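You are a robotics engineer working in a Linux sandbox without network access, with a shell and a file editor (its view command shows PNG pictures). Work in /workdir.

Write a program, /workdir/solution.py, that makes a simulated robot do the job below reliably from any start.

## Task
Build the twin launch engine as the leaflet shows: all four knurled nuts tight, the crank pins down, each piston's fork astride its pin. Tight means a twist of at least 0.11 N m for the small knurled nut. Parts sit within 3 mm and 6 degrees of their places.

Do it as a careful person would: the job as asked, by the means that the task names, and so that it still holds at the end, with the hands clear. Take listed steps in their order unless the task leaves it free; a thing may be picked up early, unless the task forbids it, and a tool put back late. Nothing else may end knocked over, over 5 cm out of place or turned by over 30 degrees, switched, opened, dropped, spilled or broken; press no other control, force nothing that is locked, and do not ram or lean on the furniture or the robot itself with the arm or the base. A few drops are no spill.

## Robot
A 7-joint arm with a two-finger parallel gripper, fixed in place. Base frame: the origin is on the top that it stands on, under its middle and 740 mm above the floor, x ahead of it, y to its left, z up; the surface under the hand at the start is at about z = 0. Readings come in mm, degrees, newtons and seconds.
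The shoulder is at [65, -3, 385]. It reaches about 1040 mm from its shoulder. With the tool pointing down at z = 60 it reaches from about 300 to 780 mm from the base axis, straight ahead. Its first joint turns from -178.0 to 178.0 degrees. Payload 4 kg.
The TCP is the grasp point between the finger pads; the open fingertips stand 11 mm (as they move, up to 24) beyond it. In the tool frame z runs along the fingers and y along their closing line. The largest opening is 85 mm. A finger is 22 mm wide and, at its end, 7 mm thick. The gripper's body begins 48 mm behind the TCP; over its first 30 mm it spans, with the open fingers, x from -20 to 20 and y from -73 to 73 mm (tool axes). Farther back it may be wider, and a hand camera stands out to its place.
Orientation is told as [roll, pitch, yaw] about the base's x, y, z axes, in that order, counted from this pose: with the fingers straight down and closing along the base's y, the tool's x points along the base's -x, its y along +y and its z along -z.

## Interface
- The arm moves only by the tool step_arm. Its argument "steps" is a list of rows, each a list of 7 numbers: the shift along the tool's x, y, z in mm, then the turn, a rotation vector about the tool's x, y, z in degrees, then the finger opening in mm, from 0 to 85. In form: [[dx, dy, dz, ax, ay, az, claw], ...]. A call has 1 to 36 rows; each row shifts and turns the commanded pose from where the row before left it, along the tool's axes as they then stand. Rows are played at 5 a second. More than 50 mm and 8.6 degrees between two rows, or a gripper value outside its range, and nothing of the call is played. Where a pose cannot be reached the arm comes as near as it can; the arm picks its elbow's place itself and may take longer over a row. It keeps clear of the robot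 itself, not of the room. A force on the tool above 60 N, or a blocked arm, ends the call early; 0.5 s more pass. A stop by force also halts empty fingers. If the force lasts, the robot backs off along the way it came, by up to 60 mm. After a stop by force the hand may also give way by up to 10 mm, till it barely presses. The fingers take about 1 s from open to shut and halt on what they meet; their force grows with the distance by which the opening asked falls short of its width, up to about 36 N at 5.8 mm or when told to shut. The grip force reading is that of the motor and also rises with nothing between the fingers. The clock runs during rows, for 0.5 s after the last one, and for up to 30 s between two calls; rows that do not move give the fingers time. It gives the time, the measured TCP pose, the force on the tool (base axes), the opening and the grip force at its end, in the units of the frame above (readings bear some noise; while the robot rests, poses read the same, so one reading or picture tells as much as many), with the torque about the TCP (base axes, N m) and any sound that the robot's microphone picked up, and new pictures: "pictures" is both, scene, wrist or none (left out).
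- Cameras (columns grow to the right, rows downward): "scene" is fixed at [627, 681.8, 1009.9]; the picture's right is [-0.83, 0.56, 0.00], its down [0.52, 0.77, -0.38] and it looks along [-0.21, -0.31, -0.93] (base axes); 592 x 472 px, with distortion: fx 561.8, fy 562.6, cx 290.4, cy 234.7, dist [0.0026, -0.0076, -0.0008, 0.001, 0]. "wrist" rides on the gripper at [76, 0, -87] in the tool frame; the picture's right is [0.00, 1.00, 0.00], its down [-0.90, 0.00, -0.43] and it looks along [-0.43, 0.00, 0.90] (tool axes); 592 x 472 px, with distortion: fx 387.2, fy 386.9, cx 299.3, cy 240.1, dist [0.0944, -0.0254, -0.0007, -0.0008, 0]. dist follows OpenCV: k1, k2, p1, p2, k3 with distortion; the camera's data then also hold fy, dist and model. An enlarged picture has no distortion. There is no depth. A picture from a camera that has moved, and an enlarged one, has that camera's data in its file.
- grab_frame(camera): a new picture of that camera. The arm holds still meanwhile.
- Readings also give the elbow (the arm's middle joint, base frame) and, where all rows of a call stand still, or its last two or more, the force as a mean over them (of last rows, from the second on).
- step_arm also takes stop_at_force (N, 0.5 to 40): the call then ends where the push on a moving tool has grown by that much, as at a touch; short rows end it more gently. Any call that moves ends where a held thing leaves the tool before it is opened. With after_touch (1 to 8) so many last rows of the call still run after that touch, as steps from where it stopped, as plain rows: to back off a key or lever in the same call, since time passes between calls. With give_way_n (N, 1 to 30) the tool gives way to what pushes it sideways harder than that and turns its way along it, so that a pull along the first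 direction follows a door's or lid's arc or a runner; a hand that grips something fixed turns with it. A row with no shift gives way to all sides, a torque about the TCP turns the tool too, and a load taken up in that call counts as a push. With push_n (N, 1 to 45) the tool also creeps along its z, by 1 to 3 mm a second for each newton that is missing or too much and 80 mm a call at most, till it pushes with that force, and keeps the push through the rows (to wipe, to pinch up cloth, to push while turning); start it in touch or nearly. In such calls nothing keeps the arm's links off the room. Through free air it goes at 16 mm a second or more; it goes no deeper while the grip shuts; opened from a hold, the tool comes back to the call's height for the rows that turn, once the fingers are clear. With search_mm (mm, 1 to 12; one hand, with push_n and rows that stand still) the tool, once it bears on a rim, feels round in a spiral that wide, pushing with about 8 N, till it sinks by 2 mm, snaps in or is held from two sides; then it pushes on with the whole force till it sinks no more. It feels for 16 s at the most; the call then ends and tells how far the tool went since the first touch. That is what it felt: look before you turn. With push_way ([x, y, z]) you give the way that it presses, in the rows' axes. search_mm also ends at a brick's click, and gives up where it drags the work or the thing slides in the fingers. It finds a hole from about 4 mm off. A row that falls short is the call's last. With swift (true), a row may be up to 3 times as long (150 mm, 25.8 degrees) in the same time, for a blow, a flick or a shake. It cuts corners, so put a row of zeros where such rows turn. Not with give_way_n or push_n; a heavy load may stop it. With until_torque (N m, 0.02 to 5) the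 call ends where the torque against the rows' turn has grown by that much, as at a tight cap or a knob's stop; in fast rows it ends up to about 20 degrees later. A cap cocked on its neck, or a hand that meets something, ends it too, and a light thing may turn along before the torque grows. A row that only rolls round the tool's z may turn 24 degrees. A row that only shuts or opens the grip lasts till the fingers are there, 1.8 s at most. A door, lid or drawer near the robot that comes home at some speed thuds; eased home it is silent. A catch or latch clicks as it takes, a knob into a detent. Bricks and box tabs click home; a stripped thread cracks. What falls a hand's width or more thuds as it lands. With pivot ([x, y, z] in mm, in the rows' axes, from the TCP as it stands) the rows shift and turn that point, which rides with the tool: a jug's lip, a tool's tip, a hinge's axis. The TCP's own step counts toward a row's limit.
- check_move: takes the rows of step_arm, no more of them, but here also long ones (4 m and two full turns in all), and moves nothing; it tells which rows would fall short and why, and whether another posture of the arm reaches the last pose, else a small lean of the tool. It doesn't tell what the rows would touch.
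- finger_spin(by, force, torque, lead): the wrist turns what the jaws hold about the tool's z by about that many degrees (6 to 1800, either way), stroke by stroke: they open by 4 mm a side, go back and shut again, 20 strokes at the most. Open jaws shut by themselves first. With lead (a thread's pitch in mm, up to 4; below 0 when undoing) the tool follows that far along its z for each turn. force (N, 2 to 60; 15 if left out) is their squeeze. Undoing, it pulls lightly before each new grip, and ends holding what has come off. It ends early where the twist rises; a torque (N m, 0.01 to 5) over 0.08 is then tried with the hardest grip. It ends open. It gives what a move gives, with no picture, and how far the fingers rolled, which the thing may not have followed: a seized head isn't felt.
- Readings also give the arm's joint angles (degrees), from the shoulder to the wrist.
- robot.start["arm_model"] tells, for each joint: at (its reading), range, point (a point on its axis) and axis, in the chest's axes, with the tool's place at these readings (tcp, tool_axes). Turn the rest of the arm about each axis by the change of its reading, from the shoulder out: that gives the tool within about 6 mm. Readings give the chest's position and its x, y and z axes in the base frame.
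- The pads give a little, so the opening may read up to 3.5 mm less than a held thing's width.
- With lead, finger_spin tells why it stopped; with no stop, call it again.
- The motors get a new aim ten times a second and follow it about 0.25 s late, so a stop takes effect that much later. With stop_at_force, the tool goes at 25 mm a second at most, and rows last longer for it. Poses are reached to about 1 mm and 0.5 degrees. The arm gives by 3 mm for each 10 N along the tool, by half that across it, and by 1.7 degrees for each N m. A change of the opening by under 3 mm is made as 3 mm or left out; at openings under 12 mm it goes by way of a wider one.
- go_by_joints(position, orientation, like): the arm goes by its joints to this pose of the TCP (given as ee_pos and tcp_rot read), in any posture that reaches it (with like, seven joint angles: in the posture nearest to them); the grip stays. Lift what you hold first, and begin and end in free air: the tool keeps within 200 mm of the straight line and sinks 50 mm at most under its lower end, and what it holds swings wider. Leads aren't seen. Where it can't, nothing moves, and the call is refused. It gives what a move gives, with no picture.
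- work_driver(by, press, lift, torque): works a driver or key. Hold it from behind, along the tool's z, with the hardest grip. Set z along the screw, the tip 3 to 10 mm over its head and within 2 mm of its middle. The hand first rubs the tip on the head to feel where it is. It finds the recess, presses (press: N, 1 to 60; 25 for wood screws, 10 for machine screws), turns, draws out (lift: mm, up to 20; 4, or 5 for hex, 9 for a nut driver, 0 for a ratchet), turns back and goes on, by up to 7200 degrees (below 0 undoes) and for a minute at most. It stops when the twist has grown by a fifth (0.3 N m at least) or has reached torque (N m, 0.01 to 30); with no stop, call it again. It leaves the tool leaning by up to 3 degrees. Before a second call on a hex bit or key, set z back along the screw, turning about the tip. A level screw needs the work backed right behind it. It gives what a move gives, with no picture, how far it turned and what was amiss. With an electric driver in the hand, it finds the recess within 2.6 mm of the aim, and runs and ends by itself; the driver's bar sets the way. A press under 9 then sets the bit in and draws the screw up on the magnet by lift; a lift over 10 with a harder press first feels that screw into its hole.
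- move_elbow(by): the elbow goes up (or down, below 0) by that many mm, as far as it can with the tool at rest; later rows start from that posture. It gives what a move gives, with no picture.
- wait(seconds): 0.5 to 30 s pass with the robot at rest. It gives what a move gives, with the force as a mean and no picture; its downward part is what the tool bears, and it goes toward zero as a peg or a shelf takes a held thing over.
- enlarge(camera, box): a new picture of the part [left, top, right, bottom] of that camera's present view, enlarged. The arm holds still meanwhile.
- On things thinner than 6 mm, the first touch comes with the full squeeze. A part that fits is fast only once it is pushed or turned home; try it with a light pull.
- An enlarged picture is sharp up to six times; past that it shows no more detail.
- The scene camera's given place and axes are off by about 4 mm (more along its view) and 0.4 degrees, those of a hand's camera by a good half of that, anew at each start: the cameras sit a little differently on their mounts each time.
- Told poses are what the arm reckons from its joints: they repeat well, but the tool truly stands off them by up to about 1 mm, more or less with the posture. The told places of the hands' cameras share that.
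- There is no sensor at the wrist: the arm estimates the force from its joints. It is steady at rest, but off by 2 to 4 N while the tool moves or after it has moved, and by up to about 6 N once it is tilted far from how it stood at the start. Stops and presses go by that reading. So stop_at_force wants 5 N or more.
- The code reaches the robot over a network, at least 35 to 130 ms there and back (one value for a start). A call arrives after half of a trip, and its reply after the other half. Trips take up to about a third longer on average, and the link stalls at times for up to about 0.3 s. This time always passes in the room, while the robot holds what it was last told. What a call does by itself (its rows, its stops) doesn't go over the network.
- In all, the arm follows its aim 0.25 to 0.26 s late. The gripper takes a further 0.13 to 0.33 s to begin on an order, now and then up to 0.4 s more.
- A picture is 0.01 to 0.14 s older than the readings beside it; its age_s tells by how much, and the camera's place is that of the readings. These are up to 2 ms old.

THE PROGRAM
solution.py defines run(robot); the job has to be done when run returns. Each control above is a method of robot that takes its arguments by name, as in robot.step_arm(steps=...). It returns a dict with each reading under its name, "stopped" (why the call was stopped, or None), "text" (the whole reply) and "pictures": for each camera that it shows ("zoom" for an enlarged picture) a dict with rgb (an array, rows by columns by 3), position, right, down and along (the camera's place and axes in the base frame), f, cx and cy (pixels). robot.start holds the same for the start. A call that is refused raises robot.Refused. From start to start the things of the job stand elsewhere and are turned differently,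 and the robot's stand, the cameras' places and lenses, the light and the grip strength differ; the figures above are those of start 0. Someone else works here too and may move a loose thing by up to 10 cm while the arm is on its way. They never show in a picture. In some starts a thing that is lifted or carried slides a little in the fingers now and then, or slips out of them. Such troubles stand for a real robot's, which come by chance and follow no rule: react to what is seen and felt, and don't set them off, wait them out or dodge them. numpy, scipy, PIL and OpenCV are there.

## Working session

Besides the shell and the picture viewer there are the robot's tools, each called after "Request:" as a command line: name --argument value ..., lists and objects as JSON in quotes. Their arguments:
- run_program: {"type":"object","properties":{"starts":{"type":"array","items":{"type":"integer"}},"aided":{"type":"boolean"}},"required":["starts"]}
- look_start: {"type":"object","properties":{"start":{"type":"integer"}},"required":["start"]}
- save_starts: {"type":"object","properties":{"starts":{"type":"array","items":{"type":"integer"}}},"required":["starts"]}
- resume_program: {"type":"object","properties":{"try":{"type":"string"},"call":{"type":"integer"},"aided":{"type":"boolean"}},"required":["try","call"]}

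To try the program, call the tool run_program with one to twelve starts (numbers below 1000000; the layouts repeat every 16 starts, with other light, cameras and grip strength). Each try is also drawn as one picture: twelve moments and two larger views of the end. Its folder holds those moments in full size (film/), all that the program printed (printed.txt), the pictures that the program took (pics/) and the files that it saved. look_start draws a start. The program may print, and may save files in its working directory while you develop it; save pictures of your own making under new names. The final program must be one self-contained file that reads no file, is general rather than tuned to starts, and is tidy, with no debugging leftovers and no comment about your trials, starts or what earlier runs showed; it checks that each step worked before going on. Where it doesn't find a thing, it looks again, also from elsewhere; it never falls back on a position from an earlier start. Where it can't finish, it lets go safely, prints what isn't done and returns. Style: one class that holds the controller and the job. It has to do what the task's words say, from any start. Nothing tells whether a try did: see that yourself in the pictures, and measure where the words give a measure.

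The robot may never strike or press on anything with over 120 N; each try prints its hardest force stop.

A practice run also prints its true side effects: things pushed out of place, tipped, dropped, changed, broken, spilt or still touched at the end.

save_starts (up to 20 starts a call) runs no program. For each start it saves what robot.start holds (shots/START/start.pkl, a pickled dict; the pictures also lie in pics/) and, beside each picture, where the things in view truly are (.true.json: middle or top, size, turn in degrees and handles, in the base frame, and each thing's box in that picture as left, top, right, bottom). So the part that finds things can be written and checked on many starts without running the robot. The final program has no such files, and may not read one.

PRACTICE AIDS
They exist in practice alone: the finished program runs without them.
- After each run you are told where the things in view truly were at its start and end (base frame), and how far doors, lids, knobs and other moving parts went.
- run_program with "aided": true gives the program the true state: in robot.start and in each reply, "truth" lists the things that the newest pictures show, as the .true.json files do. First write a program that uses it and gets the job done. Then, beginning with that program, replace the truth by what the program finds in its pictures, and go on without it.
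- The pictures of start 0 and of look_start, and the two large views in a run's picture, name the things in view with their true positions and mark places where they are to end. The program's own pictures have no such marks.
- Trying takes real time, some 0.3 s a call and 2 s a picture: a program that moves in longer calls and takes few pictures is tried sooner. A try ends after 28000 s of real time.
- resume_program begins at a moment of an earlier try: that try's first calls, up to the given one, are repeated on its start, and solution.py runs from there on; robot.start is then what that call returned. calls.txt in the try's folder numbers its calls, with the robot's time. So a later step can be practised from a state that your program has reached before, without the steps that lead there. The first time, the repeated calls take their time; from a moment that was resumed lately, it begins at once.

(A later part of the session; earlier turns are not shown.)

```bash
cd /workdir; cat src/30_sight.py src/35_search.py
```

```text
# ---------------------------------------------------------------- pictures

def make_view(picture, mount=np.eye(4)):
    """A picture with its camera's pose and the edge data that the fits use."""
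    left, _, right = np.linalg.svd(np.array([picture["right"], picture["down"], picture["along"]]).T)
    told = frame(picture["position"], left @ right)
    view = Record(rgb=picture["rgb"], told=told, pose=told @ mount, f=picture["f"], blockers=[],
                  centre=np.array([picture["cx"], picture["cy"]]), size=np.array(picture["rgb"].shape[1::-1]))
    smooth = cv2.GaussianBlur(np.sqrt(view.rgb.astype(np.float32) + 8), (0, 0), 0.9)
    gx, gy = cv2.Sobel(smooth, -1, 1, 0, scale=1 / 8), cv2.Sobel(smooth, -1, 0, 1, scale=1 / 8)
    view.tensor = np.dstack([(gx * gx - gy * gy).sum(2), 2 * (gx * gy).sum(2)])
    view.noise = max(0.04, float(np.sqrt(np.median((gx * gx + gy * gy).sum(2)))))
    view.gaps = view.tints = None
    return view


def project(view, points):
    local = within(view.pose, points)
    return local[..., :2] / np.maximum(local[..., 2:], 1.0) * view.f + view.centre


def inside(view, pixels, border=3):
    half = (view.size - 1) / 2
    return (np.abs(pixels[..., 0] - half[0]) < half[0] - border) & (np.abs(pixels[..., 1] - half[1]) < half[1] - border)


def pixels_per_mm(view, point):
    return view.f / length(point - view.pose[:3, 3])


def on_level(view, pixels, height):
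    """Where the rays through pixels meet a level plane."""
    ways = np.insert((np.asarray(pixels) - view.centre) / view.f, 2, 1, -1) @ view.pose[:3, :3].T
    return view.pose[:3, 3] + ways * (height - view.pose[2, 3]) / np.minimum(ways[..., 2:], -0.05)


def edge_gaps(view):
    """For eight edge directions, each pixel's distance from the nearest such edge."""
    if view.gaps is None:
        strength = np.sqrt(length(view.tensor)) / view.noise
        normal = np.arctan2(view.tensor[..., 1], view.tensor[..., 0]) / 2
        dx, dy = [(50 * strength * f(normal)).astype(np.int16) for f in (np.cos, np.sin)]
        edges = cv2.Canny(dx, dy, 140, 230, L2gradient=True) > 0
        bins = [edges & (np.cos(2 * (normal - k * np.pi / 8)) > 0.65) for k in range(8)]
        view.gaps = np.stack([np.minimum(4 * cv2.distanceTransform(np.uint8(~b), cv2.DIST_L2, 3), 255)
                              for b in bins]).astype(np.uint8)
    return view.gaps


def blocked(view, points, blockers, swell=0.0):
    """Which points are hidden from the camera by the given things or the view's own blockers."""
    result = np.zeros(len(points), bool)
    eye = view.pose[:3, 3]
    for thing, extra in [(t, swell) for t in blockers] + [(t, swell + 1) for t in view.blockers]:
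        result |= hidden(thing.shape, within(thing.pose, points), within(thing.pose, eye), extra)
    return result


def seen_edges(view, shape, pose, blockers, spacing=0.0):
    """The points, directions and spacing of the shape's edges that this view can show."""
    spacing = max(spacing, 2 / pixels_per_mm(view, carry(pose, shape.middle)))
    every = int(spacing / shape.step) | 1
    points, ways, shows = outline(shape, within(pose, view.pose[:3, 3]), every)
    points, ways = carry(pose, points[shows]), ways[shows[0]] @ pose[:3, :3].T
    shows = inside(view, project(view, points))
    shows[shows] = ~blocked(view, points[shows], blockers)
    return points[shows], ways[shows], shape.step * every


def find_edges(view, points, ways, spacing, reach):
    """Looks across each model edge, up to about reach mm, for the picture's three likeliest edges.

    Gives their offsets in mm and strengths, and the way in space that the offsets measure.
    """
    local = within(view.pose, points)
    scale = view.f / np.maximum(local[:, 2], 1.0)
    pixels = project(view, points)
    along = (project(view, points + 0.1 * ways) - pixels) * 10
    normal = unit(along)[:, ::-1] * (-1, 1)
    reach = max(reach * np.median(scale), 1.5)
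    steps = np.arange(-int(1.6 * reach) - 2, int(1.6 * reach) + 3)
    at = (pixels[:, None] + steps[:, None] * normal[:, None]).astype(np.float32)
    tensor = cv2.remap(view.tensor, at[..., 0], at[..., 1], cv2.INTER_LINEAR)
    nx, ny = normal[:, :1], normal[:, 1:]
    edge = np.sqrt(np.maximum(tensor[..., 0] * (nx * nx - ny * ny) + tensor[..., 1] * 2 * nx * ny, 0))
    before, here, after = edge[:, :-2], edge[:, 1:-1], edge[:, 2:]
    offset = steps[1:-1] + np.clip((before - after) / np.minimum(2 * (before - 2 * here + after), -1e-9), -0.5, 0.5)
    contrast = np.maximum(here - 1.5 * view.noise, 0) * ((here >= before) & (here > after))
    strength = contrast / (contrast + 0.25)
    best = np.arange(len(points))[:, None], np.argsort(-strength / (1 + (offset / reach) ** 2), 1)[:, :3]
    across = np.c_[normal, -(normal * local[:, :2]).sum(1) / np.maximum(local[:, 2], 1.0)] @ view.pose[:3, :3].T
    return Record(offset=offset[best] / scale[:, None], strength=strength[best], across=across,
                  extent=spacing * np.minimum(length(along) / scale, 1), blur=np.hypot(0.25, 0.7 / scale))


def best_step(rows, found, prior, strayed, reach):
    """The change of the unknowns that lays most model edges on found ones, tried from many sides.

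    Each row tells how an edge point moves across its edge with the unknowns.
    """
    offset, strength, extent, blur = (np.concatenate([getattr(f, name) for f in found])
                                      for name in ("offset", "strength", "extent", "blur"))
    scatter = np.linalg.inv(rows.T @ (rows * extent[:, None]) / (extent.sum() + 1) * 5 / reach ** 2 + prior)
    steps = np.random.default_rng(0).normal(size=(1 if reach < 0.5 else 16, len(prior)))
    steps = steps @ np.linalg.cholesky(scatter).T * (np.arange(len(steps)) > 0)[:, None]
    for width in reach * np.array([0.6, 0.45, 0.35, 0.25, 0.2, 0.15, 0.15]):
        miss = offset - (steps @ rows.T)[..., None]
        match = strength / (1 + miss ** 2 / (2 * blur ** 2 + width ** 2)[:, None]) ** 2
        share = match ** 3
        miss, match = (miss * share).sum(2) / (share.sum(2) + 1e-30), match.max(2)
        weight = match * extent / blur ** 2
        normal = (rows.T * weight[:, None]) @ rows + prior
        pull = (weight * miss) @ rows - (steps + strayed) @ prior
        steps = steps + np.linalg.solve(normal, pull[..., None])[..., 0]
    best = np.argmax(match @ extent - 0.25 * ((steps + strayed) @ prior * (steps + strayed)).sum(1))
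    return Record(step=steps[best], score=match[best] @ extent / (extent.sum() + 10), extent=extent.sum())


def leeway(position, tilt, axes=np.eye(3)):
    """A prior for fit(): how far (mm, degrees) a pose may stray along and about the given axes."""
    spreads = np.r_[np.broadcast_to(position, 3), np.radians(np.broadcast_to(tilt, 3))]
    both = np.kron(np.eye(2), axes)
    return both @ np.diag(spreads ** -2.0) @ both.T


FREE, LEVEL = leeway(10, 30), leeway(10, (0.02, 0.02, 30))
COARSE, FINE = (4, 2, 1, 0.4), (1.5, 0.8, 0.4)


def view_slack(view, point, calibrate):
    """A prior for a view's own shift. It is looser along the view, where a small error of size tells much."""
    way = point - view.pose[:3, 3]
    along = np.outer(unit(way), unit(way))
    return (np.eye(3) - along) / 0.5 ** 2 + along / (0.5 if calibrate else 0.008 * length(way)) ** 2


def fit(views, shape, start, blockers=(), prior=FREE, reaches=FINE, calibrate=False):
    """Moves a shape till its edges lie on the pictures' edges.

    Each of several views may be shifted a little, since the arm stands off its told poses.
    To calibrate, the hand camera's seat on its mount is fitted too.
    """
    common = 12 if calibrate else 6
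    slack = [view_slack(view, start[:3, 3], calibrate) for view in views if len(views) > 1]
    prior = block_diag(prior, *[leeway(2, 0.23)] * calibrate, *slack)
    unknowns = np.zeros(len(prior))
    result = Record(score=0.0, extent=0.0)
    for reach in reaches:
        pose, rows, found = nudged(start, unknowns[:6]), [], []
        for number, view in enumerate(views):
            own = slice(common + 3 * number, common + 3 * number + 3)
            if calibrate:
                view.pose = view.told @ nudged(np.eye(4), unknowns[6:12])
            points, ways, spacing = seen_edges(view, shape, shift(*unknowns[own]) @ pose if slack else pose,
                                               blockers, reach * (1 + calibrate))
            if len(points):
                found.append(find_edges(view, points, ways, spacing, reach))
                across = found[-1].across
                local = across @ view.pose[:3, :3]
                rows.append(np.zeros((len(points), len(unknowns))))
                rows[-1][:, :6] = np.c_[across, np.cross(points - pose[:3, 3], across)]
                if calibrate:
                    rows[-1][:, 6:12] = -np.c_[local, np.cross(within(view.pose, points), local)]
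                if slack:
                    rows[-1][:, own] = across
        if rows:
            result = best_step(np.vstack(rows), found, prior, unknowns, reach)
            unknowns += result.step
    result.pose = nudged(start, unknowns[:6])
    result.mount = nudged(np.eye(4), unknowns[6:12]) if calibrate else None
    return result


def sweep(views, shape, poses, offsets, tolerance, budget=120):
    """Rough edge score of every pose at every offset from it: an array, poses by offsets."""
    poses = np.asarray(poses)
    total, count = np.zeros((len(poses), len(offsets))), np.full((len(poses), 1), 0.3 * budget)
    every = max(1, (len(shape.edges) + len(shape.flanks)) // (2 * budget))
    middle = carry(poses[0], shape.middle)
    for view in views:
        gaps, scale = edge_gaps(view), pixels_per_mm(view, middle)
        worth = np.exp(-0.5 * (np.arange(256) / (4 * max(tolerance * scale, 1))) ** 2).astype(np.float32)
        moves = np.round(project(view, middle + offsets) - project(view, middle)).astype(int) @ (1, view.size[0])
        points, ways, shows = outline(shape, [within(p, view.pose[:3, 3]) for p in poses], every)
        points = points @ poses[:, :3, :3].transpose(0, 2, 1) + poses[:, None, :3, 3]
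        pixels = project(view, points)
        along = project(view, points + ways @ poses[:, :3, :3].transpose(0, 2, 1)) - pixels
        bins = np.round(np.arctan2(along[..., 0], -along[..., 1]) * 8 / np.pi).astype(int) % 8
        places = np.round(pixels).astype(int) @ (1, view.size[0]) + bins * view.size.prod()
        weights = np.float32(length(along) / scale * shows * inside(view, pixels))
        count += weights.sum(1, keepdims=True)
        for number, weight in enumerate(weights):
            used = weight > 0
            total[number] += weight[used] @ worth.take(gaps.take(places[number, used, None] + moves, mode="clip"))
    return total / count


def best_of(scores, poses, offsets, count):
    """The best offset of each of the count best poses."""
    return [shift(*offsets[scores[k].argmax()]) @ poses[k] for k in np.argsort(-scores.max(1))[:count]]


def red_patches(view, height):
    """The middles of the picture's maroon patches on a level plane, the largest first."""
    red, green, blue = np.moveaxis(cv2.blur(view.rgb, (3, 3)).astype(float), 2, 0)
    labels, count = ndimage.label(ndimage.binary_closing((red > 1.7 * green + 8) & (red > 1.5 * blue), iterations=2))
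    patches = []
    for number in range(1, count + 1):
        pixels = np.argwhere(labels == number)[:, ::-1]
        middle = on_level(view, pixels.mean(0), height)
        patches.append((len(pixels) / pixels_per_mm(view, middle) ** 2, middle))
    return [middle for area, middle in sorted(patches, key=lambda patch: -patch[0]) if area > 1500]



# ---------------------------------------------------------------- searching

CELL = 2.0
AREA = np.arange(-600, 601, CELL), np.arange(-222, 351, CELL)


def colours_at(view, points):
    """The picture's colours at points in space, and which of the points are in it."""
    pixels = project(view, points)
    at = np.clip(np.round(pixels), 0, view.size - 1).astype(int)
    return view.rgb[at[..., 1], at[..., 0]].astype(np.float32) + 4, inside(view, pixels)


def find_leaflet(views, kit):
    """The leaflet's pose: the one with paper just inside its border and the green mat outside."""
    borders = [carry(LEAFLET_SLOPE, np.vstack([grid(spread(200, 25), [-gap], [0]),
                                               grid([-213 - gap, 213 + gap], np.arange(10, 200, 20), [0])]))
               for gap in (8, -8)]
    best = np.array([0, 220, 0])
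    for reach, step in (((180, 90, 36), (9, 6, 2)), ((10, 8, 3), (2, 2, 0.5))):
        trials = best + grid(*[np.arange(-r, r + 0.1, s) for r, s in zip(reach, step)])
        axes = Rotation.from_euler("z", trials[:, 2:], degrees=True).as_matrix().transpose(0, 2, 1)
        outer, inner = (carry(kit, border @ axes + trials[:, None] * (1, 1, 0)) for border in borders)
        score = 0
        for view in views:
            (outside, shown), (paper, also) = colours_at(view, outer), colours_at(view, inner)
            contrast = np.log(paper / outside)
            greener = np.minimum(contrast[..., 0] - contrast[..., 1], contrast[..., 0] / 2)
            score += (np.clip(greener / 0.1, -1, 1) * (shown & also)).sum(1)
        best = trials[score >= score.max() - 1].mean(0)
    return kit @ shift(*best[:2], 0) @ turn(Z, best[2])


def wood_colour(views, kit):
    points = carry(kit, grid(np.arange(-350, 351, 10), np.arange(-180, -60, 10), [BOARD_TOP]))
    return np.median(np.vstack([colours[shown] for colours, shown in (colours_at(v, points) for v in views)]), 0)


def tints(colours, wood):
    """How much yellower and how much redder than the board's wood the colours are."""
    red, green, blue = np.moveaxis(np.log(colours / wood), -1, 0)
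    return green - blue, red - green


def colour_match(views, shape, pose, blockers, wood):
    """How well the pictures bear out the colours of a shape at a pose, from 0 to 1."""
    looks = {"brass": lambda yellow, red: np.minimum(yellow / 0.25, 3 - red / 0.2),
             "red": lambda yellow, red: red / 0.4,
             "stave": lambda yellow, red: red / 0.2,
             "steel": lambda yellow, red: np.minimum(2 - yellow / 0.2, 3 - np.abs(red) / 0.15)}
    agreed = {colour: [] for colour in looks}
    for view in views:
        points = carry(pose, shape.skin)
        colours, shown = colours_at(view, points)
        shown &= ~hidden(shape, shape.skin, within(pose, view.pose[:3, 3])) & ~blocked(view, points, blockers)
        for colour, look in looks.items():
            agreed[colour] += list(np.clip(look(*tints(colours[shown & (shape.colours == colour)], wood)), 0, 1))
    return min([np.mean(values) for values in agreed.values() if len(values) > 12], default=0.5)


def loose_edges(view, things):
    """The picture's strong edges that belong to none of the known things, and where these hide it."""
    edges = np.uint8(length(view.tensor) > max(0.5, 5 * view.noise) ** 2)
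    cover = np.zeros_like(edges)
    for thing in [*things, *view.blockers]:
        scale = min(pixels_per_mm(view, carry(thing.pose, thing.shape.middle)), view.f / view.pose[2, 3] * 1.3)
        solids = thing.shape.solids
        if thing.kind in ("board", "bed"):
            solids = [solid for solid in solids if solid.colour == "label"]
            for pixel in project(view, seen_edges(view, thing.shape, thing.pose, ())[0]).astype(int):
                cv2.circle(edges, pixel, int(2.5 * scale + 1), 0, -1)
        for solid in solids:
            points = carry(thing.pose, solid_edges(solid, solid.half[:2].max() / 3)[0])
            points = points[within(view.pose, points)[:, 2] > 10]
            if len(points):
                hull = cv2.convexHull(np.clip(project(view, points), -9000, 9000).astype(np.int32))
                margin = 8 if thing.kind in ("hand", "leaflet", "stand") else 2.2
                cv2.polylines(cover, [hull], True, 1, int(2 * margin * scale) + 1)
                cv2.fillConvexPoly(cover, hull, 1)
    return edges * (1 - cover), cover


def chart(views, things, kit, wood):
    """Maps of the work area: unexplained edges that all views show, what none shows, and the cloth."""
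    cells = carry(kit, grid(*AREA, [18]))
    least, total, yellow, seen = np.ones(len(cells)), *np.zeros((3, len(cells)))
    for view in views:
        pixels = project(view, cells)
        shown = np.flatnonzero(inside(view, pixels))
        if len(shown):
            edges, cover = loose_edges(view, things)
            column, row = pixels[shown].astype(int).T
            blur = 3.5 * pixels_per_mm(view, cells[shown].mean(0))
            density, covered = (cv2.GaussianBlur(np.float32(layer), (0, 0), blur)[row, column]
                                for layer in (edges, cover))
            shown, density = shown[covered < 0.4], density[covered < 0.4] * blur / 8
            least[shown] = np.minimum(least[shown], density)
            total[shown] += density
            yellow[shown] += tints(colours_at(view, cells[shown] - 12 * Z)[0], wood)[0]
            seen[shown] += 1
    least, total, yellow, seen = (layer.reshape(len(AREA[0]), -1) for layer in (least, total, yellow, seen))
    busy = np.sqrt(least * total / np.maximum(seen, 1))
    labels, _ = ndimage.label(ndimage.binary_opening(yellow > 0.3 * seen, np.ones((7, 7))))
    cloth = (labels > 0) & (np.bincount(labels.ravel())[labels] * CELL ** 2 > 5000)
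    busy[ndimage.binary_dilation(ndimage.binary_fill_holes(cloth), iterations=3)] = 0
    return Record(busy=busy - ndimage.grey_opening(busy, (int(220 / CELL), 1)), unseen=seen == 0, cloth=cloth)


def cell_of(points):
    return tuple(np.clip(np.round((points[..., k] - AREA[k][0]) / CELL), 0, len(AREA[k]) - 1).astype(int)
                 for k in (0, 1))


def spots_in(busy):
    """The places, in the kit's frame, where the map shows something."""
    smooth = ndimage.gaussian_filter(busy, 2.5)
    cells, spots = grid(*AREA, [0]), np.zeros((0, 3))
    for number in sorted(np.flatnonzero(smooth > 0.075), key=lambda n: -smooth.flat[n]):
        if (length(spots - cells[number]) > 21).all():
            spots = np.vstack([spots, cells[number]])
    return spots


@lru_cache(None)
def attitudes(kind, odd):
    """How a part may lie, plainly or also oddly: poses with its middle over the origin and its foot at 0."""
    part, shape = PARTS[kind], SHAPES[kind]
    lengthwise = frame((0, 0, 0), np.roll(np.eye(3), -part.axis, 0)) if part.axis != 1 else turn(Z, -90)
    poses = []
    for pitch, roll in itertools.product(*part.lies_oddly) if odd else part.lies:
        span = 180 if part.ends_alike and pitch == 0 and roll % 180 == 0 else 360
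        reach = shape.radius * (np.cos(np.radians(pitch)) if part.round else 1)
        for yaw in np.linspace(0, span, int(np.radians(span) * reach / 4.5) + 1, endpoint=False):
            pose = turn(Z, yaw) @ turn(Y, -pitch) @ turn(X, roll) @ lengthwise @ shift(*-shape.middle)
            poses.append(shift(0, 0, -carry(pose, shape.edges)[:, 2].min()) @ pose)
    return np.array(poses)


def best_views(views, point, things, count):
    """The views that show a place, the most unlike ones first."""
    around = point + grid([-12, 12], [-12, 12], [0])
    rated = [(view, (inside(view, project(view, around), 12) & ~blocked(view, around, things)).mean())
             for view in views if inside(view, project(view, point))]
    chosen = []
    while rated and len(chosen) < count:
        ways = [unit(view.pose[:3, 3] - point) for view in chosen]
        worth = [share * min([length(unit(view.pose[:3, 3] - point) - way) + 0.05 for way in ways] + [0.5])
                 for view, share in rated]
        chosen.append(rated.pop(int(np.argmax(worth)))[0])
    return chosen


def likely_poses(views, kind, spot, area, things, kit, odd):
    """The poses of a part near a spot that a quick look favours, each with its rough score.

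    With a map of the area, only those are tried that cover what it shows.
    """
    shape, poses = SHAPES[kind], attitudes(kind, odd)
    cells = grid(*[np.arange(-21, 22, 3.0 if shape.radius > 20 else 2.0)] * 2, [0])
    cells = cells[length(cells) < (22 if area else 10)]
    fits = np.ones((len(cells), len(poses)), bool)
    if area:
        marks = shape.edges[np.argsort(shape.edges[:, PARTS[kind].axis], kind="stable")]
        marks = 0.2 * shape.middle + 0.8 * marks[np.linspace(0, len(marks) - 1, 14).astype(int)]
        marks = marks @ poses[:, :3, :3].transpose(0, 2, 1) + poses[:, None, :3, 3]
        strides = len(AREA[1]), 1
        at = np.round(marks[..., :2] / CELL).astype(int) @ strides + np.dot(strides, cell_of(spot + cells))[:, None, None]
        filled = np.minimum(area.busy / 0.06, 1).astype(np.float32)
        fits = ((filled.take(at, mode="clip").mean(2) > 0.45)
                & (np.maximum(filled, area.unseen).take(at, mode="clip").mean(2) > 0.82))
    if not fits.any():
        return []
    ground = height_under(things, carry(kit, spot + grid([-20, 0, 20], [-20, 0, 20], [0])))
    levels = np.linspace(ground.min(), ground.max(), 1 + int((np.ptp(ground) + 3) / (6 if odd else 12)))
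    offsets = np.vstack([cells[fits.any(1)] + level * Z for level in levels]) @ kit[:3, :3].T
    poses = kit @ shift(*spot) @ poses[fits.any(0)]
    scores = sweep(best_views(views, carry(kit, spot + 20 * Z), things, 3), shape, poses, offsets, 1.6, 50)
    return list(zip(np.sort(scores.max(1))[::-1], best_of(scores, poses, offsets, 3 if area else 5)))


def height_under(things, points):
    """The height of the board, bed or mat at the points."""
    heights = np.zeros(len(points))
    for thing in things:
        for solid in thing.shape.solids[:2] if thing.kind in ("board", "bed") else ():
            local = within(thing.pose @ solid.pose, points)
            over = (np.abs(local[:, :2]) < solid.half[:2]).all(1)
            heights[over] = np.maximum(heights[over], solid.pose[2, 3] + solid.half[2])
    return heights


def judge(views, shape, pose, things, wood, prior, reaches):
    """A fit, with its worth by edges and colours."""
    found = fit(views, shape, pose, things, prior, reaches)
    found.colour = colour_match(views, shape, found.pose, things, wood)
    found.worth = found.score * min(1.0, 0.45 + found.colour)
    return found
```

```bash
cd /workdir; cat src/50_arm.py src/60_find.py
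```

```text
class EngineBuilder:
    """The controller and the job."""

    def __init__(self, robot):
        self.robot = robot
        self.take_in(robot.start)
        self.aim = self.tool
        self.claw = FULL_OPENING
        self.mount = np.eye(4)
        self.kit = self.bed = self.wood = self.held = self.grasp = self.width = None
        self.things = [self.new_thing("stand", np.eye(4))]
        self.last_seen = None
        self.former, self.decoys = [], []
        self.engine_lost, self.trouble = False, "it could not be gripped handily"

    @staticmethod
    def new_thing(kind, pose, shape=None):
        return Record(kind=kind, shape=shape or SHAPES[kind], pose=pose, seat=None, failures=0)

    def others(self, thing):
        return [other for other in self.things if other is not thing and other is not self.held]

    def loose(self, kind=None):
        return [t for t in self.things if t.kind in PARTS and t.seat is None and kind in (None, t.kind)]

    def fitted(self, kind):
        return [t for t in self.things if t.kind == kind and (t.seat or kind == "bed")]

    # ------------------------------------------------------------ the arm

    def take_in(self, reply):
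        self.reply = reply
        axes = Rotation.from_euler("xyz", reply["tcp_rot"], degrees=True).as_matrix()
        self.tool = frame(reply["ee_pos"], axes) @ FINGERS_DOWN
        self.joints = np.array(reply["joint angles"], float)
        self.opening = float(reply["opening"])

    def call(self, control, **arguments):
        """Calls a control of the robot. Losing the held part interrupts whatever was going on."""
        self.take_in(getattr(self.robot, control)(**arguments))
        if self.reply["stopped"]:
            self.aim = self.tool
        if self.held:
            self.held.pose = self.tool @ self.grasp
            if "left the tool" in self.reply["text"] or not self.grip_holds():
                log("  slip", self.opening, self.reply["finger_force"], within(self.kit, self.held.pose[:3, 3]))
                self.lose(self.held, "slipped out of the fingers")
        return self.reply

    def grip_holds(self):
        return -4.5 < self.opening - self.width < 3

    def rows_to(self, goal, stride):
        """Rows of step_arm for a straight move, and where they end: shifts go by tenths of a mm."""
        start = pose = self.aim
        way, swing = goal[:3, 3] - start[:3, 3], turn_vector(start[:3, :3].T @ goal[:3, :3])
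        count = int(max(1, np.ceil(length(way) / stride), np.ceil(length(swing) / min(8, 1 + stride / 3))))
        rows = []
        for share in np.linspace(0, 1, count + 1)[1:]:
            step = np.round(within(pose, start[:3, 3] + share * way), 1)
            twist = np.round(turn_vector(pose[:3, :3].T @ (start @ turn(swing, share))[:3, :3]), 2)
            rows.append([*step.tolist(), *twist.tolist(), self.claw])
            pose = pose @ shift(*step) @ turn(twist, 1)
        return rows, pose

    def move(self, goal, stride=20, **options):
        """Moves the tool straight to a pose. Tells whether it got there without a stop."""
        rows, end = self.rows_to(goal, stride)
        for first in range(0, len(rows), 36):
            reply = self.call("step_arm", steps=rows[first:first + 36], **options)
            if reply["stopped"] or "out of reach" in reply["text"]:
                self.aim = self.tool
                return False
        self.aim = end
        return True

    def set_claw(self, opening):
        self.claw = float(np.clip(opening, 0, FULL_OPENING))
        self.call("step_arm", steps=[[0, 0, 0, 0, 0, 0, self.claw]] * 3)

    def hand(self, tool):
        return self.new_thing("hand", tool, hand_shape(round(self.opening)))

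    # ------------------------------------------------------------ room to move

    def room(self, points, skip=None, most=40.0):
        """Each point's distance from the mat and the known things."""
        result = np.minimum(points[:, 2], most)
        low, high = points.min(0) - most, points.max(0) + most
        for thing in self.others(skip):
            middle = carry(thing.pose, thing.shape.middle)
            if length(np.clip(middle, low, high) - middle) < thing.shape.radius:
                local = within(thing.pose, points)
                near = np.flatnonzero(solid_distance(thing.shape.bounds, local) < result)
                if len(near):
                    result[near] = np.minimum(result[near], distance(thing.shape, local[near]))
        return result

    def hand_room(self, tool, opening, skip=None):
        shape = hand_shape(round(opening))
        return (self.room(carry(tool, shape.probes), skip, 20.0) - shape.room).min()

    def arm_room(self, joints):
        elbow, wrist, tool = arm_links(joints)
        spine = np.vstack([np.linspace(elbow, wrist, 8), np.linspace(wrist, carry(tool, -230 * Z), 3)])
        return self.room(spine, most=80.0).min() - 50

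    def posture(self, tool):
        """The cost and the joint angles of the handiest posture for a pose, or None."""
        return next((found for found in postures(tool) if self.arm_room(found[1]) > 5), None)

    def load_points(self):
        """Points on the hand and on what it holds, in the tool's frame."""
        points = hand_shape(round(self.opening)).probes[::3]
        return np.vstack([points, carry(self.grasp, self.held.shape.points[::4])]) if self.held else points

    def line_is_clear(self, start, goal):
        """Whether a straight move keeps clear, or at least comes no nearer to things than its ends."""
        points, way = self.load_points(), goal[:3, 3] - start[:3, 3]
        rooms = [self.room(carry(start, points) + share * way, most=8.0).min()
                 for share in np.linspace(0, 1, 2 + int(length(way) / 15))]
        return min(rooms) > min(5, rooms[0] - 0.5, rooms[-1] - 0.5)

    def swing_is_clear(self, start, first, last):
        """Whether hand, load and arm keep well clear on a joint move from a tool pose."""
        points, origin = self.load_points(), arm_links(first)[2][:3, 3]
        floor = 95 if length(arm_links(last)[2][:3, 3] - origin) > 90 else 30
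        least = min(0, self.arm_room(first) - 2)
        for share in np.linspace(0, 1, 4 + int(np.abs(last - first).max() / 5)):
            joints = first + share * (last - first)
            placed = carry(arm_links(joints)[2], points) + (start[:3, 3] - origin) * (1 - share)
            if placed[:, 2].min() < floor or self.room(placed, most=16.0).min() < 15 or self.arm_room(joints) < least:
                return False
        return True

    def swing(self, goal, joints, halvings=2):
        """A joint move. One that the robot refuses as too wide is made in halves."""
        angles = Rotation.from_matrix((goal @ FINGERS_DOWN)[:3, :3]).as_euler("xyz", degrees=True)
        try:
            reply = self.call("go_by_joints", position=goal[:3, 3].tolist(), orientation=angles.tolist(),
                              like=joints.tolist())
        except self.robot.Refused:
            log("  ref", halvings, self.joints.round(), joints.round())
            half = (self.joints + joints) / 2
            return (halvings > 0 and self.swing_is_clear(self.tool, self.joints, joints)
                    and self.swing(arm_links(half)[2], half, halvings - 1) and self.swing(goal, joints, halvings - 1))
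        if reply["stopped"]:
            raise InterruptedError("the arm met something on its way")
        self.aim = goal
        return True

    def raised(self, tool, height):
        """The pose lifted to a height, and drawn in or out as far as the arm needs for that."""
        if tool[2, 3] > height - 5:
            return tool
        inward = unit((SHOULDER - tool[:3, 3]) * (1, 1, 0))
        for drawn in (0, 30, -30, 60, -60, 100, 150):
            lifted = shift(*(drawn * inward + (height - tool[2, 3]) * Z)) @ tool
            if postures(lifted) and self.line_is_clear(tool, lifted):
                return lifted
        return tool

    def travel(self, goal):
        """Takes the tool to a pose in free air: up as far as needed, across, and down.

        Where no single joint move gets across, it goes by way of a posture high over the table.
        """
        final = self.posture(goal)
        routes = [(None, height) for height in (0, 120, 150, 180, 210, 250, 290, 340)]
        routes += itertools.product((0.5, 0, 1, None), (150, 250, 340, 420))
        for detour, height in routes if final else ():
            up, over = self.raised(self.aim, height), self.raised(goal, height)
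            first, last = (min((q for _, q in postures(tool)), key=lambda q: length(q - near), default=near)
                           for tool, near in ((up, self.joints), (over, final[1])))
            stops = [(up, self.joints if up is self.aim else first), (over, last)]
            if detour is not None:
                x, y, _ = (1 - detour) * up[:3, 3] + detour * over[:3, 3] - SHOULDER
                high = np.array([np.degrees(np.arctan2(y, x)), 15, 0, 85, 0, 75, (first[6] + last[6]) / 2])
                stops.insert(1, (arm_links(high)[2], high))
            if all(self.swing_is_clear(*start, end[1]) for start, end in zip(stops, stops[1:])):
                if up is not self.aim and not self.move(up):
                    return False
                if all(self.swing_is_clear(self.tool, self.joints, q) and self.swing(tool, q) for tool, q in stops[1:]):
                    return over is goal or self.move(goal)
        return False

    # ------------------------------------------------------------ looking

    def snap(self, points=None, camera="wrist"):
        """An enlarged picture that holds the points, or the camera's whole view."""
        lens = self.robot.start["pictures"][camera]
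        size = np.array(lens["rgb"].shape[1::-1])
        low, high = np.zeros(2), size
        if points is not None:
            eye = Record(pose=self.tool @ CAMERA @ self.mount, f=lens["f"], centre=np.array([lens["cx"], lens["cy"]]))
            pixels = np.clip(project(eye, points), 0, size)
            half = size / 2 * np.clip(((np.ptp(pixels, axis=0) + 16) / size).max(), 1 / 6, 1)
            middle = np.clip((pixels.min(0) + pixels.max(0)) / 2, half, size - half)
            low, high = middle - half, middle + half
        picture = self.robot.enlarge(camera=camera, box=[int(edge) for edge in (*low, *high)])["pictures"]["zoom"]
        if camera != "wrist":
            return make_view(picture)
        view = make_view(picture, self.mount)
        view.tool = view.told @ inverse(CAMERA)
        view.blockers = [self.hand(view.tool)]
        return view

    def snap_thing(self, thing, margin=5.0):
        """A picture of a thing, taken once the arm has come to rest."""
        self.call("wait", seconds=0.5)
        points = carry(thing.pose, thing.shape.edges)
        return self.snap(np.vstack([points + margin * side * way for side in BOTH for way in (X, Y)]))

    def eye_poses(self, eye, target, yaws=range(0, 360, 30)):
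        """Tool poses, with their costs, that have the camera at a place and the target in its clear view."""
        outward = unit((eye - SHOULDER) * (1, 1, 0))
        for lean, yaw in itertools.product((0, 15, -15, 30, 45), yaws):
            camera = frame(eye, (turn(np.cross(outward, Z), lean) @ turn(Z, yaw) @ FINGERS_DOWN @ CAMERA)[:3, :3])
            right, down, along = within(camera, target)
            if along > 0 and abs(right) < 0.3 * along and -0.3 * along < down < 0.15 * along:
                yield abs(lean) / 40 + np.hypot(right, down) / along, camera @ inverse(CAMERA)

    def go_to_best(self, options):
        """Travels to the handiest of some tool poses, each given with a cost of its own."""
        rated = []
        for cost, tool in sorted(options, key=lambda option: option[0]):
            reached = self.posture(tool)
            if reached and self.hand_room(tool, self.opening) > 12:
                rated.append((cost + reached[0] + np.abs(reached[1] - self.joints).max() / 300, tool))
            if len(rated) > 12:
                break
        return any(self.travel(tool) for _, tool in sorted(rated, key=lambda option: option[0])[:3])

    def look_from(self, eye, target, yaws=range(0, 360, 30)):
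        return self.go_to_best(self.eye_poses(eye, target, yaws))

    def look_at(self, points, far, earlier=(), skip=None):
        """Brings the camera to where it sees the points well, and from a side unlike the earlier views'."""
        target, options = points.mean(0), []
        points = points[::1 + len(points) // 40]
        for slant, heading, extra in itertools.product((22, 38, 8), range(0, 360, 30), (0, 70)):
            way = carry(turn(Z, heading) @ turn(Y, slant), Z)
            eye = target + (far + extra) * way
            unseen = blocked(Record(pose=shift(*eye), blockers=[]), points, self.others(skip)).mean()
            like = sum(max(0, 1 - angle_between(way, unit(view.pose[:3, 3] - target)) / 45) for view in earlier)
            options += [(cost + 5 * unseen + 5 * like + extra / 100 + abs(slant - 25) / 40, tool)
                        for cost, tool in self.eye_poses(eye, target, [heading + 180, heading + 90, heading - 90, heading])]
        return self.go_to_best(options)

    # ------------------------------------------------------------ finding the kit

    def spot_kit(self, view):
        """The kit's rough pose if this picture shows it."""
        whole = make_shape(SHAPES["bed"].solids[:5] + SHAPES["board"].solids + SHAPES["rests"].solids, 3.0)
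        offsets = grid(*[np.arange(-48, 49, 4)] * 2, [0])
        found = []
        for middle in red_patches(view, 40)[:3]:
            poses = [shift(*middle[:2], 0) @ turn(Z, yaw) for yaw in range(0, 360, 2)]
            for pose in best_of(sweep([view], whole, poses, offsets, 4, 250), poses, offsets, 3):
                found.append(fit([view], whole, pose, prior=leeway((20, 20, 1), (0.02, 0.02, 5)), reaches=(8, 5, 3)))
        best = max(found, key=lambda result: result.score, default=None)
        return best.pose if best and best.score > 0.33 else None

    def find_kit(self):
        """Finds the engine bed, and calibrates the hand camera on it."""
        self.move(self.raised(self.aim, 400))
        scene = self.snap(camera="scene")
        pose = self.spot_kit(scene)
        for heading in (15, 50, -20, 80, -50):
            place = turn(Z, heading)
            if pose is None and self.look_from(carry(place, [420, 0, 560]), carry(place, [520, 0, 0])):
                pose = self.spot_kit(self.snap())
        if pose is None:
            raise InterruptedError("the engine bed was not found")
        self.place_kit(pose, [scene])
        bed, views, target = SHAPES["bed"], [], carry(pose, 50 * Z)
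        for yaw, height in zip(np.arange(0, 360, 60), (225, 340) * 3):
            if self.look_from(target + carry(turn(Z, yaw), [-0.4 * height, 0, height]), target, [yaw]):
                views.append(self.snap_thing(self.bed))
        level = leeway((10, 10, 0.01), (0.01, 0.01, 2))
        rough = max((fit(views, bed, shift(x, y, -pose[2, 3]) @ pose, prior=level, reaches=(6, 5))
                     for x, y in grid([-7, 0, 7], [-7, 0, 7])), key=lambda result: result.score)
        found = fit(views, bed, rough.pose, (), leeway((4, 4, 0.3), (0.005, 0.005, 1.2)), (5, 4, 3, 2, 1, 0.4), True)
        log("kit", found.score, found.pose[:3, 3], found.mount[:3, 3], turn_vector(found.mount[:3, :3]))
        if found.score < 0.3:
            raise InterruptedError("the engine bed could not be measured")
        self.mount = found.mount
        self.place_kit(found.pose, [scene, self.snap(camera="scene")])

    def place_kit(self, pose, views):
        """Enters the kit, with its tall parts in their holders till they have been looked for."""
        self.kit = pose
        self.things[1:] = [self.new_thing(kind, pose) for kind in ("bed", "board", "rests")]
        self.bed = self.things[1]
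        self.things.append(self.new_thing("leaflet", find_leaflet(views, pose)))
        self.things += [self.new_thing(kind, pose @ shift(*at)) for kind, at in STOWED]

    # ------------------------------------------------------------ finding the parts

    def overview(self):
        """Pictures that show every place of the work area from at least two sides."""
        views, stations = [], np.arange(-380, 381, 190)
        for side, stations in ((70, stations), (-130, stations[::-1])):
            for station in stations:
                target = carry(self.kit, [station, -10, 0])
                wanted = carry(self.kit, [station, side, 450])
                inward = unit((SHOULDER - wanted) * (1, 1, 0))
                if any(self.look_from(wanted + drawn * inward, target) for drawn in (0, 50, -50, 100, 160)):
                    views += [self.snap(carry(self.kit, grid([station - 115, station + 115], across, [0, 40])))
                              for across in ([-240, 0], [-10, 230])]
        return views

    def views_around(self, place, half=140):
        """Pictures of the surroundings of a place from three sides."""
        views = []
        for _ in range(3):
            if self.look_at(place * (1, 1, 0) + grid([-40, 40], [-40, 40], [20]), 2.8 * half, views):
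                views += [self.snap(place * (1, 1, 0) + grid([-8 * a, half * a], [-8 * b, half * b], [0, 40]))
                          for a in BOTH for b in BOTH]
        return views

    def missing(self):
        counts = {kind: part.count - sum(t.kind == kind for t in self.things) for kind, part in PARTS.items()}
        return {kind: count for kind, count in counts.items() if count > 0}

    def forget(self, thing):
        self.things = [other for other in self.things if other is not thing]

    def lose(self, thing, how):
        """Gives up what is known of a part's place, and interrupts whatever was going on."""
        self.forget(thing)
        self.held, self.last_seen = None, thing.pose[:3, 3]
        raise InterruptedError(f"the {thing.kind} {how}")

    def roll_call(self, views):
        """Forgets the loose parts that are no longer where the pictures should show them."""
        for thing in self.loose():
            shown = best_views(views, carry(thing.pose, thing.shape.middle), self.others(thing), 3)
            if shown and thing is not self.held:
                found = judge(shown, thing.shape, thing.pose, self.others(thing), self.wood, leeway(1.5, 2), (2.5, 1))
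                if found.extent > 4 * thing.shape.radius and (found.worth < 0.17 or found.colour < 0.2):
                    log("gone", thing.kind, found.score, found.colour, found.extent)
                    self.forget(thing)

    def search(self, views):
        """Looks for the missing parts in the pictures, the large ones first."""
        self.roll_call(views)
        area = chart(views, self.things, self.kit, self.wood)
        if area.cloth.sum() > 3000 and not any(thing.kind == "cloth" for thing in self.things):
            low, high = np.percentile(grid(*AREA)[area.cloth.ravel()], (6, 94), axis=0)
            folds = make_shape([box("cloth", (low[0], high[0]), (low[1], high[1]), (0, 20))], 8.0)
            self.things.append(self.new_thing("cloth", self.kit, folds))
        for odd, least in ((False, 0.36), (True, 0.33), (True, 0.2)):
            for kind, count in self.missing().items():
                for found in self.candidates(views, area, kind, odd):
                    if count and found.worth > least and self.can_lie(SHAPES[kind], found.pose):
                        log("found", kind, within(self.kit, found.middle), lean_of(kind, found.pose), found.score, found.colour)
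                        self.things.append(self.new_thing(kind, found.pose))
                        taken = np.zeros_like(area.unseen)
                        taken[cell_of(within(self.kit, carry(found.pose, SHAPES[kind].points)))] = True
                        taken = ndimage.binary_dilation(taken, iterations=3)
                        area.busy[taken], area.unseen[taken], count = 0, True, count - 1

    def can_lie(self, shape, pose, skip=None):
        """Whether a part could rest so: over the table, on something, and in nothing."""
        points = carry(pose, shape.points[::2])
        rooms, middle = self.room(points, skip, 9.0), carry(pose, shape.middle)
        apart = all((distance(other.shape, within(other.pose, points)) < 1).mean() < 0.1 for other in self.loose()
                    if other is not skip and length(other.pose[:3, 3] - middle) < 200)
        return apart and within(self.kit, middle)[1] > AREA[1][0] and rooms.min() < 7 and np.percentile(rooms, 10) > -3

    def candidates(self, views, area, kind, odd):
        """The poses at which the pictures may show a kind of part, the best first."""
        shape, results = SHAPES[kind], []
        known = [thing for thing in self.others(None) if thing.kind != "cloth"]
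        guesses = [(0.7, thing.pose) for thing in self.former[-3:] if thing.kind == kind]
        for spot, oddly in itertools.product(spots_in(area.busy), {False, odd}):
            guesses += likely_poses(views, kind, spot, area, known, self.kit, oddly)
        tried = []
        for rough, pose in sorted(guesses, key=lambda guess: -guess[0]):
            middle = carry(pose, shape.middle)
            if rough > 0.42 and len(tried) < 4 * PARTS[kind].count + 10 and sum(length(middle - m) < 10 for m in tried) < 2 + odd:
                tried.append(middle)
                found = judge(best_views(views, middle, known, 4), shape, pose, known, self.wood,
                              leeway(4, 10), (3, 1.5, 0.8))
                found.middle = carry(found.pose, shape.middle)
                found.worth *= 0.7 ** sum(length(found.middle - place) < 10 for place in self.decoys)
                if found.colour > 0.25:
                    results.append(found)
        return sorted(results, key=lambda result: -result.worth)

    def survey(self):
        views = self.overview()
        if self.wood is None:
            self.wood = wood_colour(views, self.kit)
        self.search(views)

    def look_for_missing(self):
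        """Searches around where a part was last seen, then everywhere, while one is unaccounted for."""
        place, self.last_seen = self.last_seen, None
        self.move(self.raised(self.aim, self.aim[2, 3] + 30))
        self.set_claw(FULL_OPENING)
        if place is not None:
            self.search(self.views_around(place))
        if self.missing():
            self.survey()

    def measure(self, thing, views):
        """The best fit of a loose part near its known place, in its known attitude or another one."""
        shape, others = thing.shape, self.others(thing)
        middle = carry(thing.pose, shape.middle)
        turns = [np.eye(4)]
        if shape.radius < 40:
            turns += [turn(thing.pose[:3, 1], 180)] + [turn(way, 18 * side) for way in (X, Y) for side in BOTH]
        starts = [shift(*middle) @ turned @ shift(*-middle) @ thing.pose for turned in turns]
        if thing.kind == "crank":
            starts = [thing.pose @ turn(Z, end) @ turn(X, roll) for end in (0, 180) for roll in (0, -40, 40, 180)]
        fits = [judge(views, shape, start, others, self.wood, leeway(4, 12), COARSE) for start in starts]
        if max(found.worth for found in fits) < 0.47:
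            spot = within(self.kit, middle) * (1, 1, 0)
            fits += [judge(views, shape, start, others, self.wood, leeway(4, 12), COARSE) for odd in (False, True)
                     for _, start in likely_poses(views, thing.kind, spot, None, others, self.kit, odd)]
        log("  measure", [round(f.worth, 2) for f in fits])
        best = max(fits, key=lambda found: found.worth)
        level = squared(thing.kind, best.pose)
        if level is not None:
            in_slot = thing.kind == "piston" and level[2, 2] > 0.9
            level = frame(level[:3, 3], self.kit[:3, :3]) if in_slot else level
            level = judge(views, shape, level, others, self.wood, leeway(10, 0.02) if in_slot else LEVEL, FINE)
            best = level if level.worth > (0.8 if in_slot else 0.92) * best.worth else best
        return best

    def close_views(self, thing):
        """Close pictures of a part from two sides."""
        views, points = [], carry(thing.pose, thing.shape.points)
        for _ in range(2):
            if self.look_at(points, 165 + thing.shape.radius, views, thing):
                views.append(self.snap_thing(thing, 9))
        return views

    def inspect(self, thing):
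        """Measures a loose part by a close look."""
        views = self.close_views(thing)
        found = self.measure(thing, views)
        log("inspect", thing.kind, len(views), within(self.kit, found.pose[:3, 3]), lean_of(thing.kind, found.pose), found.score, found.colour, misfit(thing.kind, found.pose, thing.pose))
        if found.worth < 0.3 or not self.can_lie(thing.shape, found.pose, thing):
            self.decoys.append(carry(thing.pose, thing.shape.middle))
            self.lose(thing, "is no longer where it was")
        thing.pose = found.pose
        self.former.append(self.new_thing(thing.kind, thing.pose))
```

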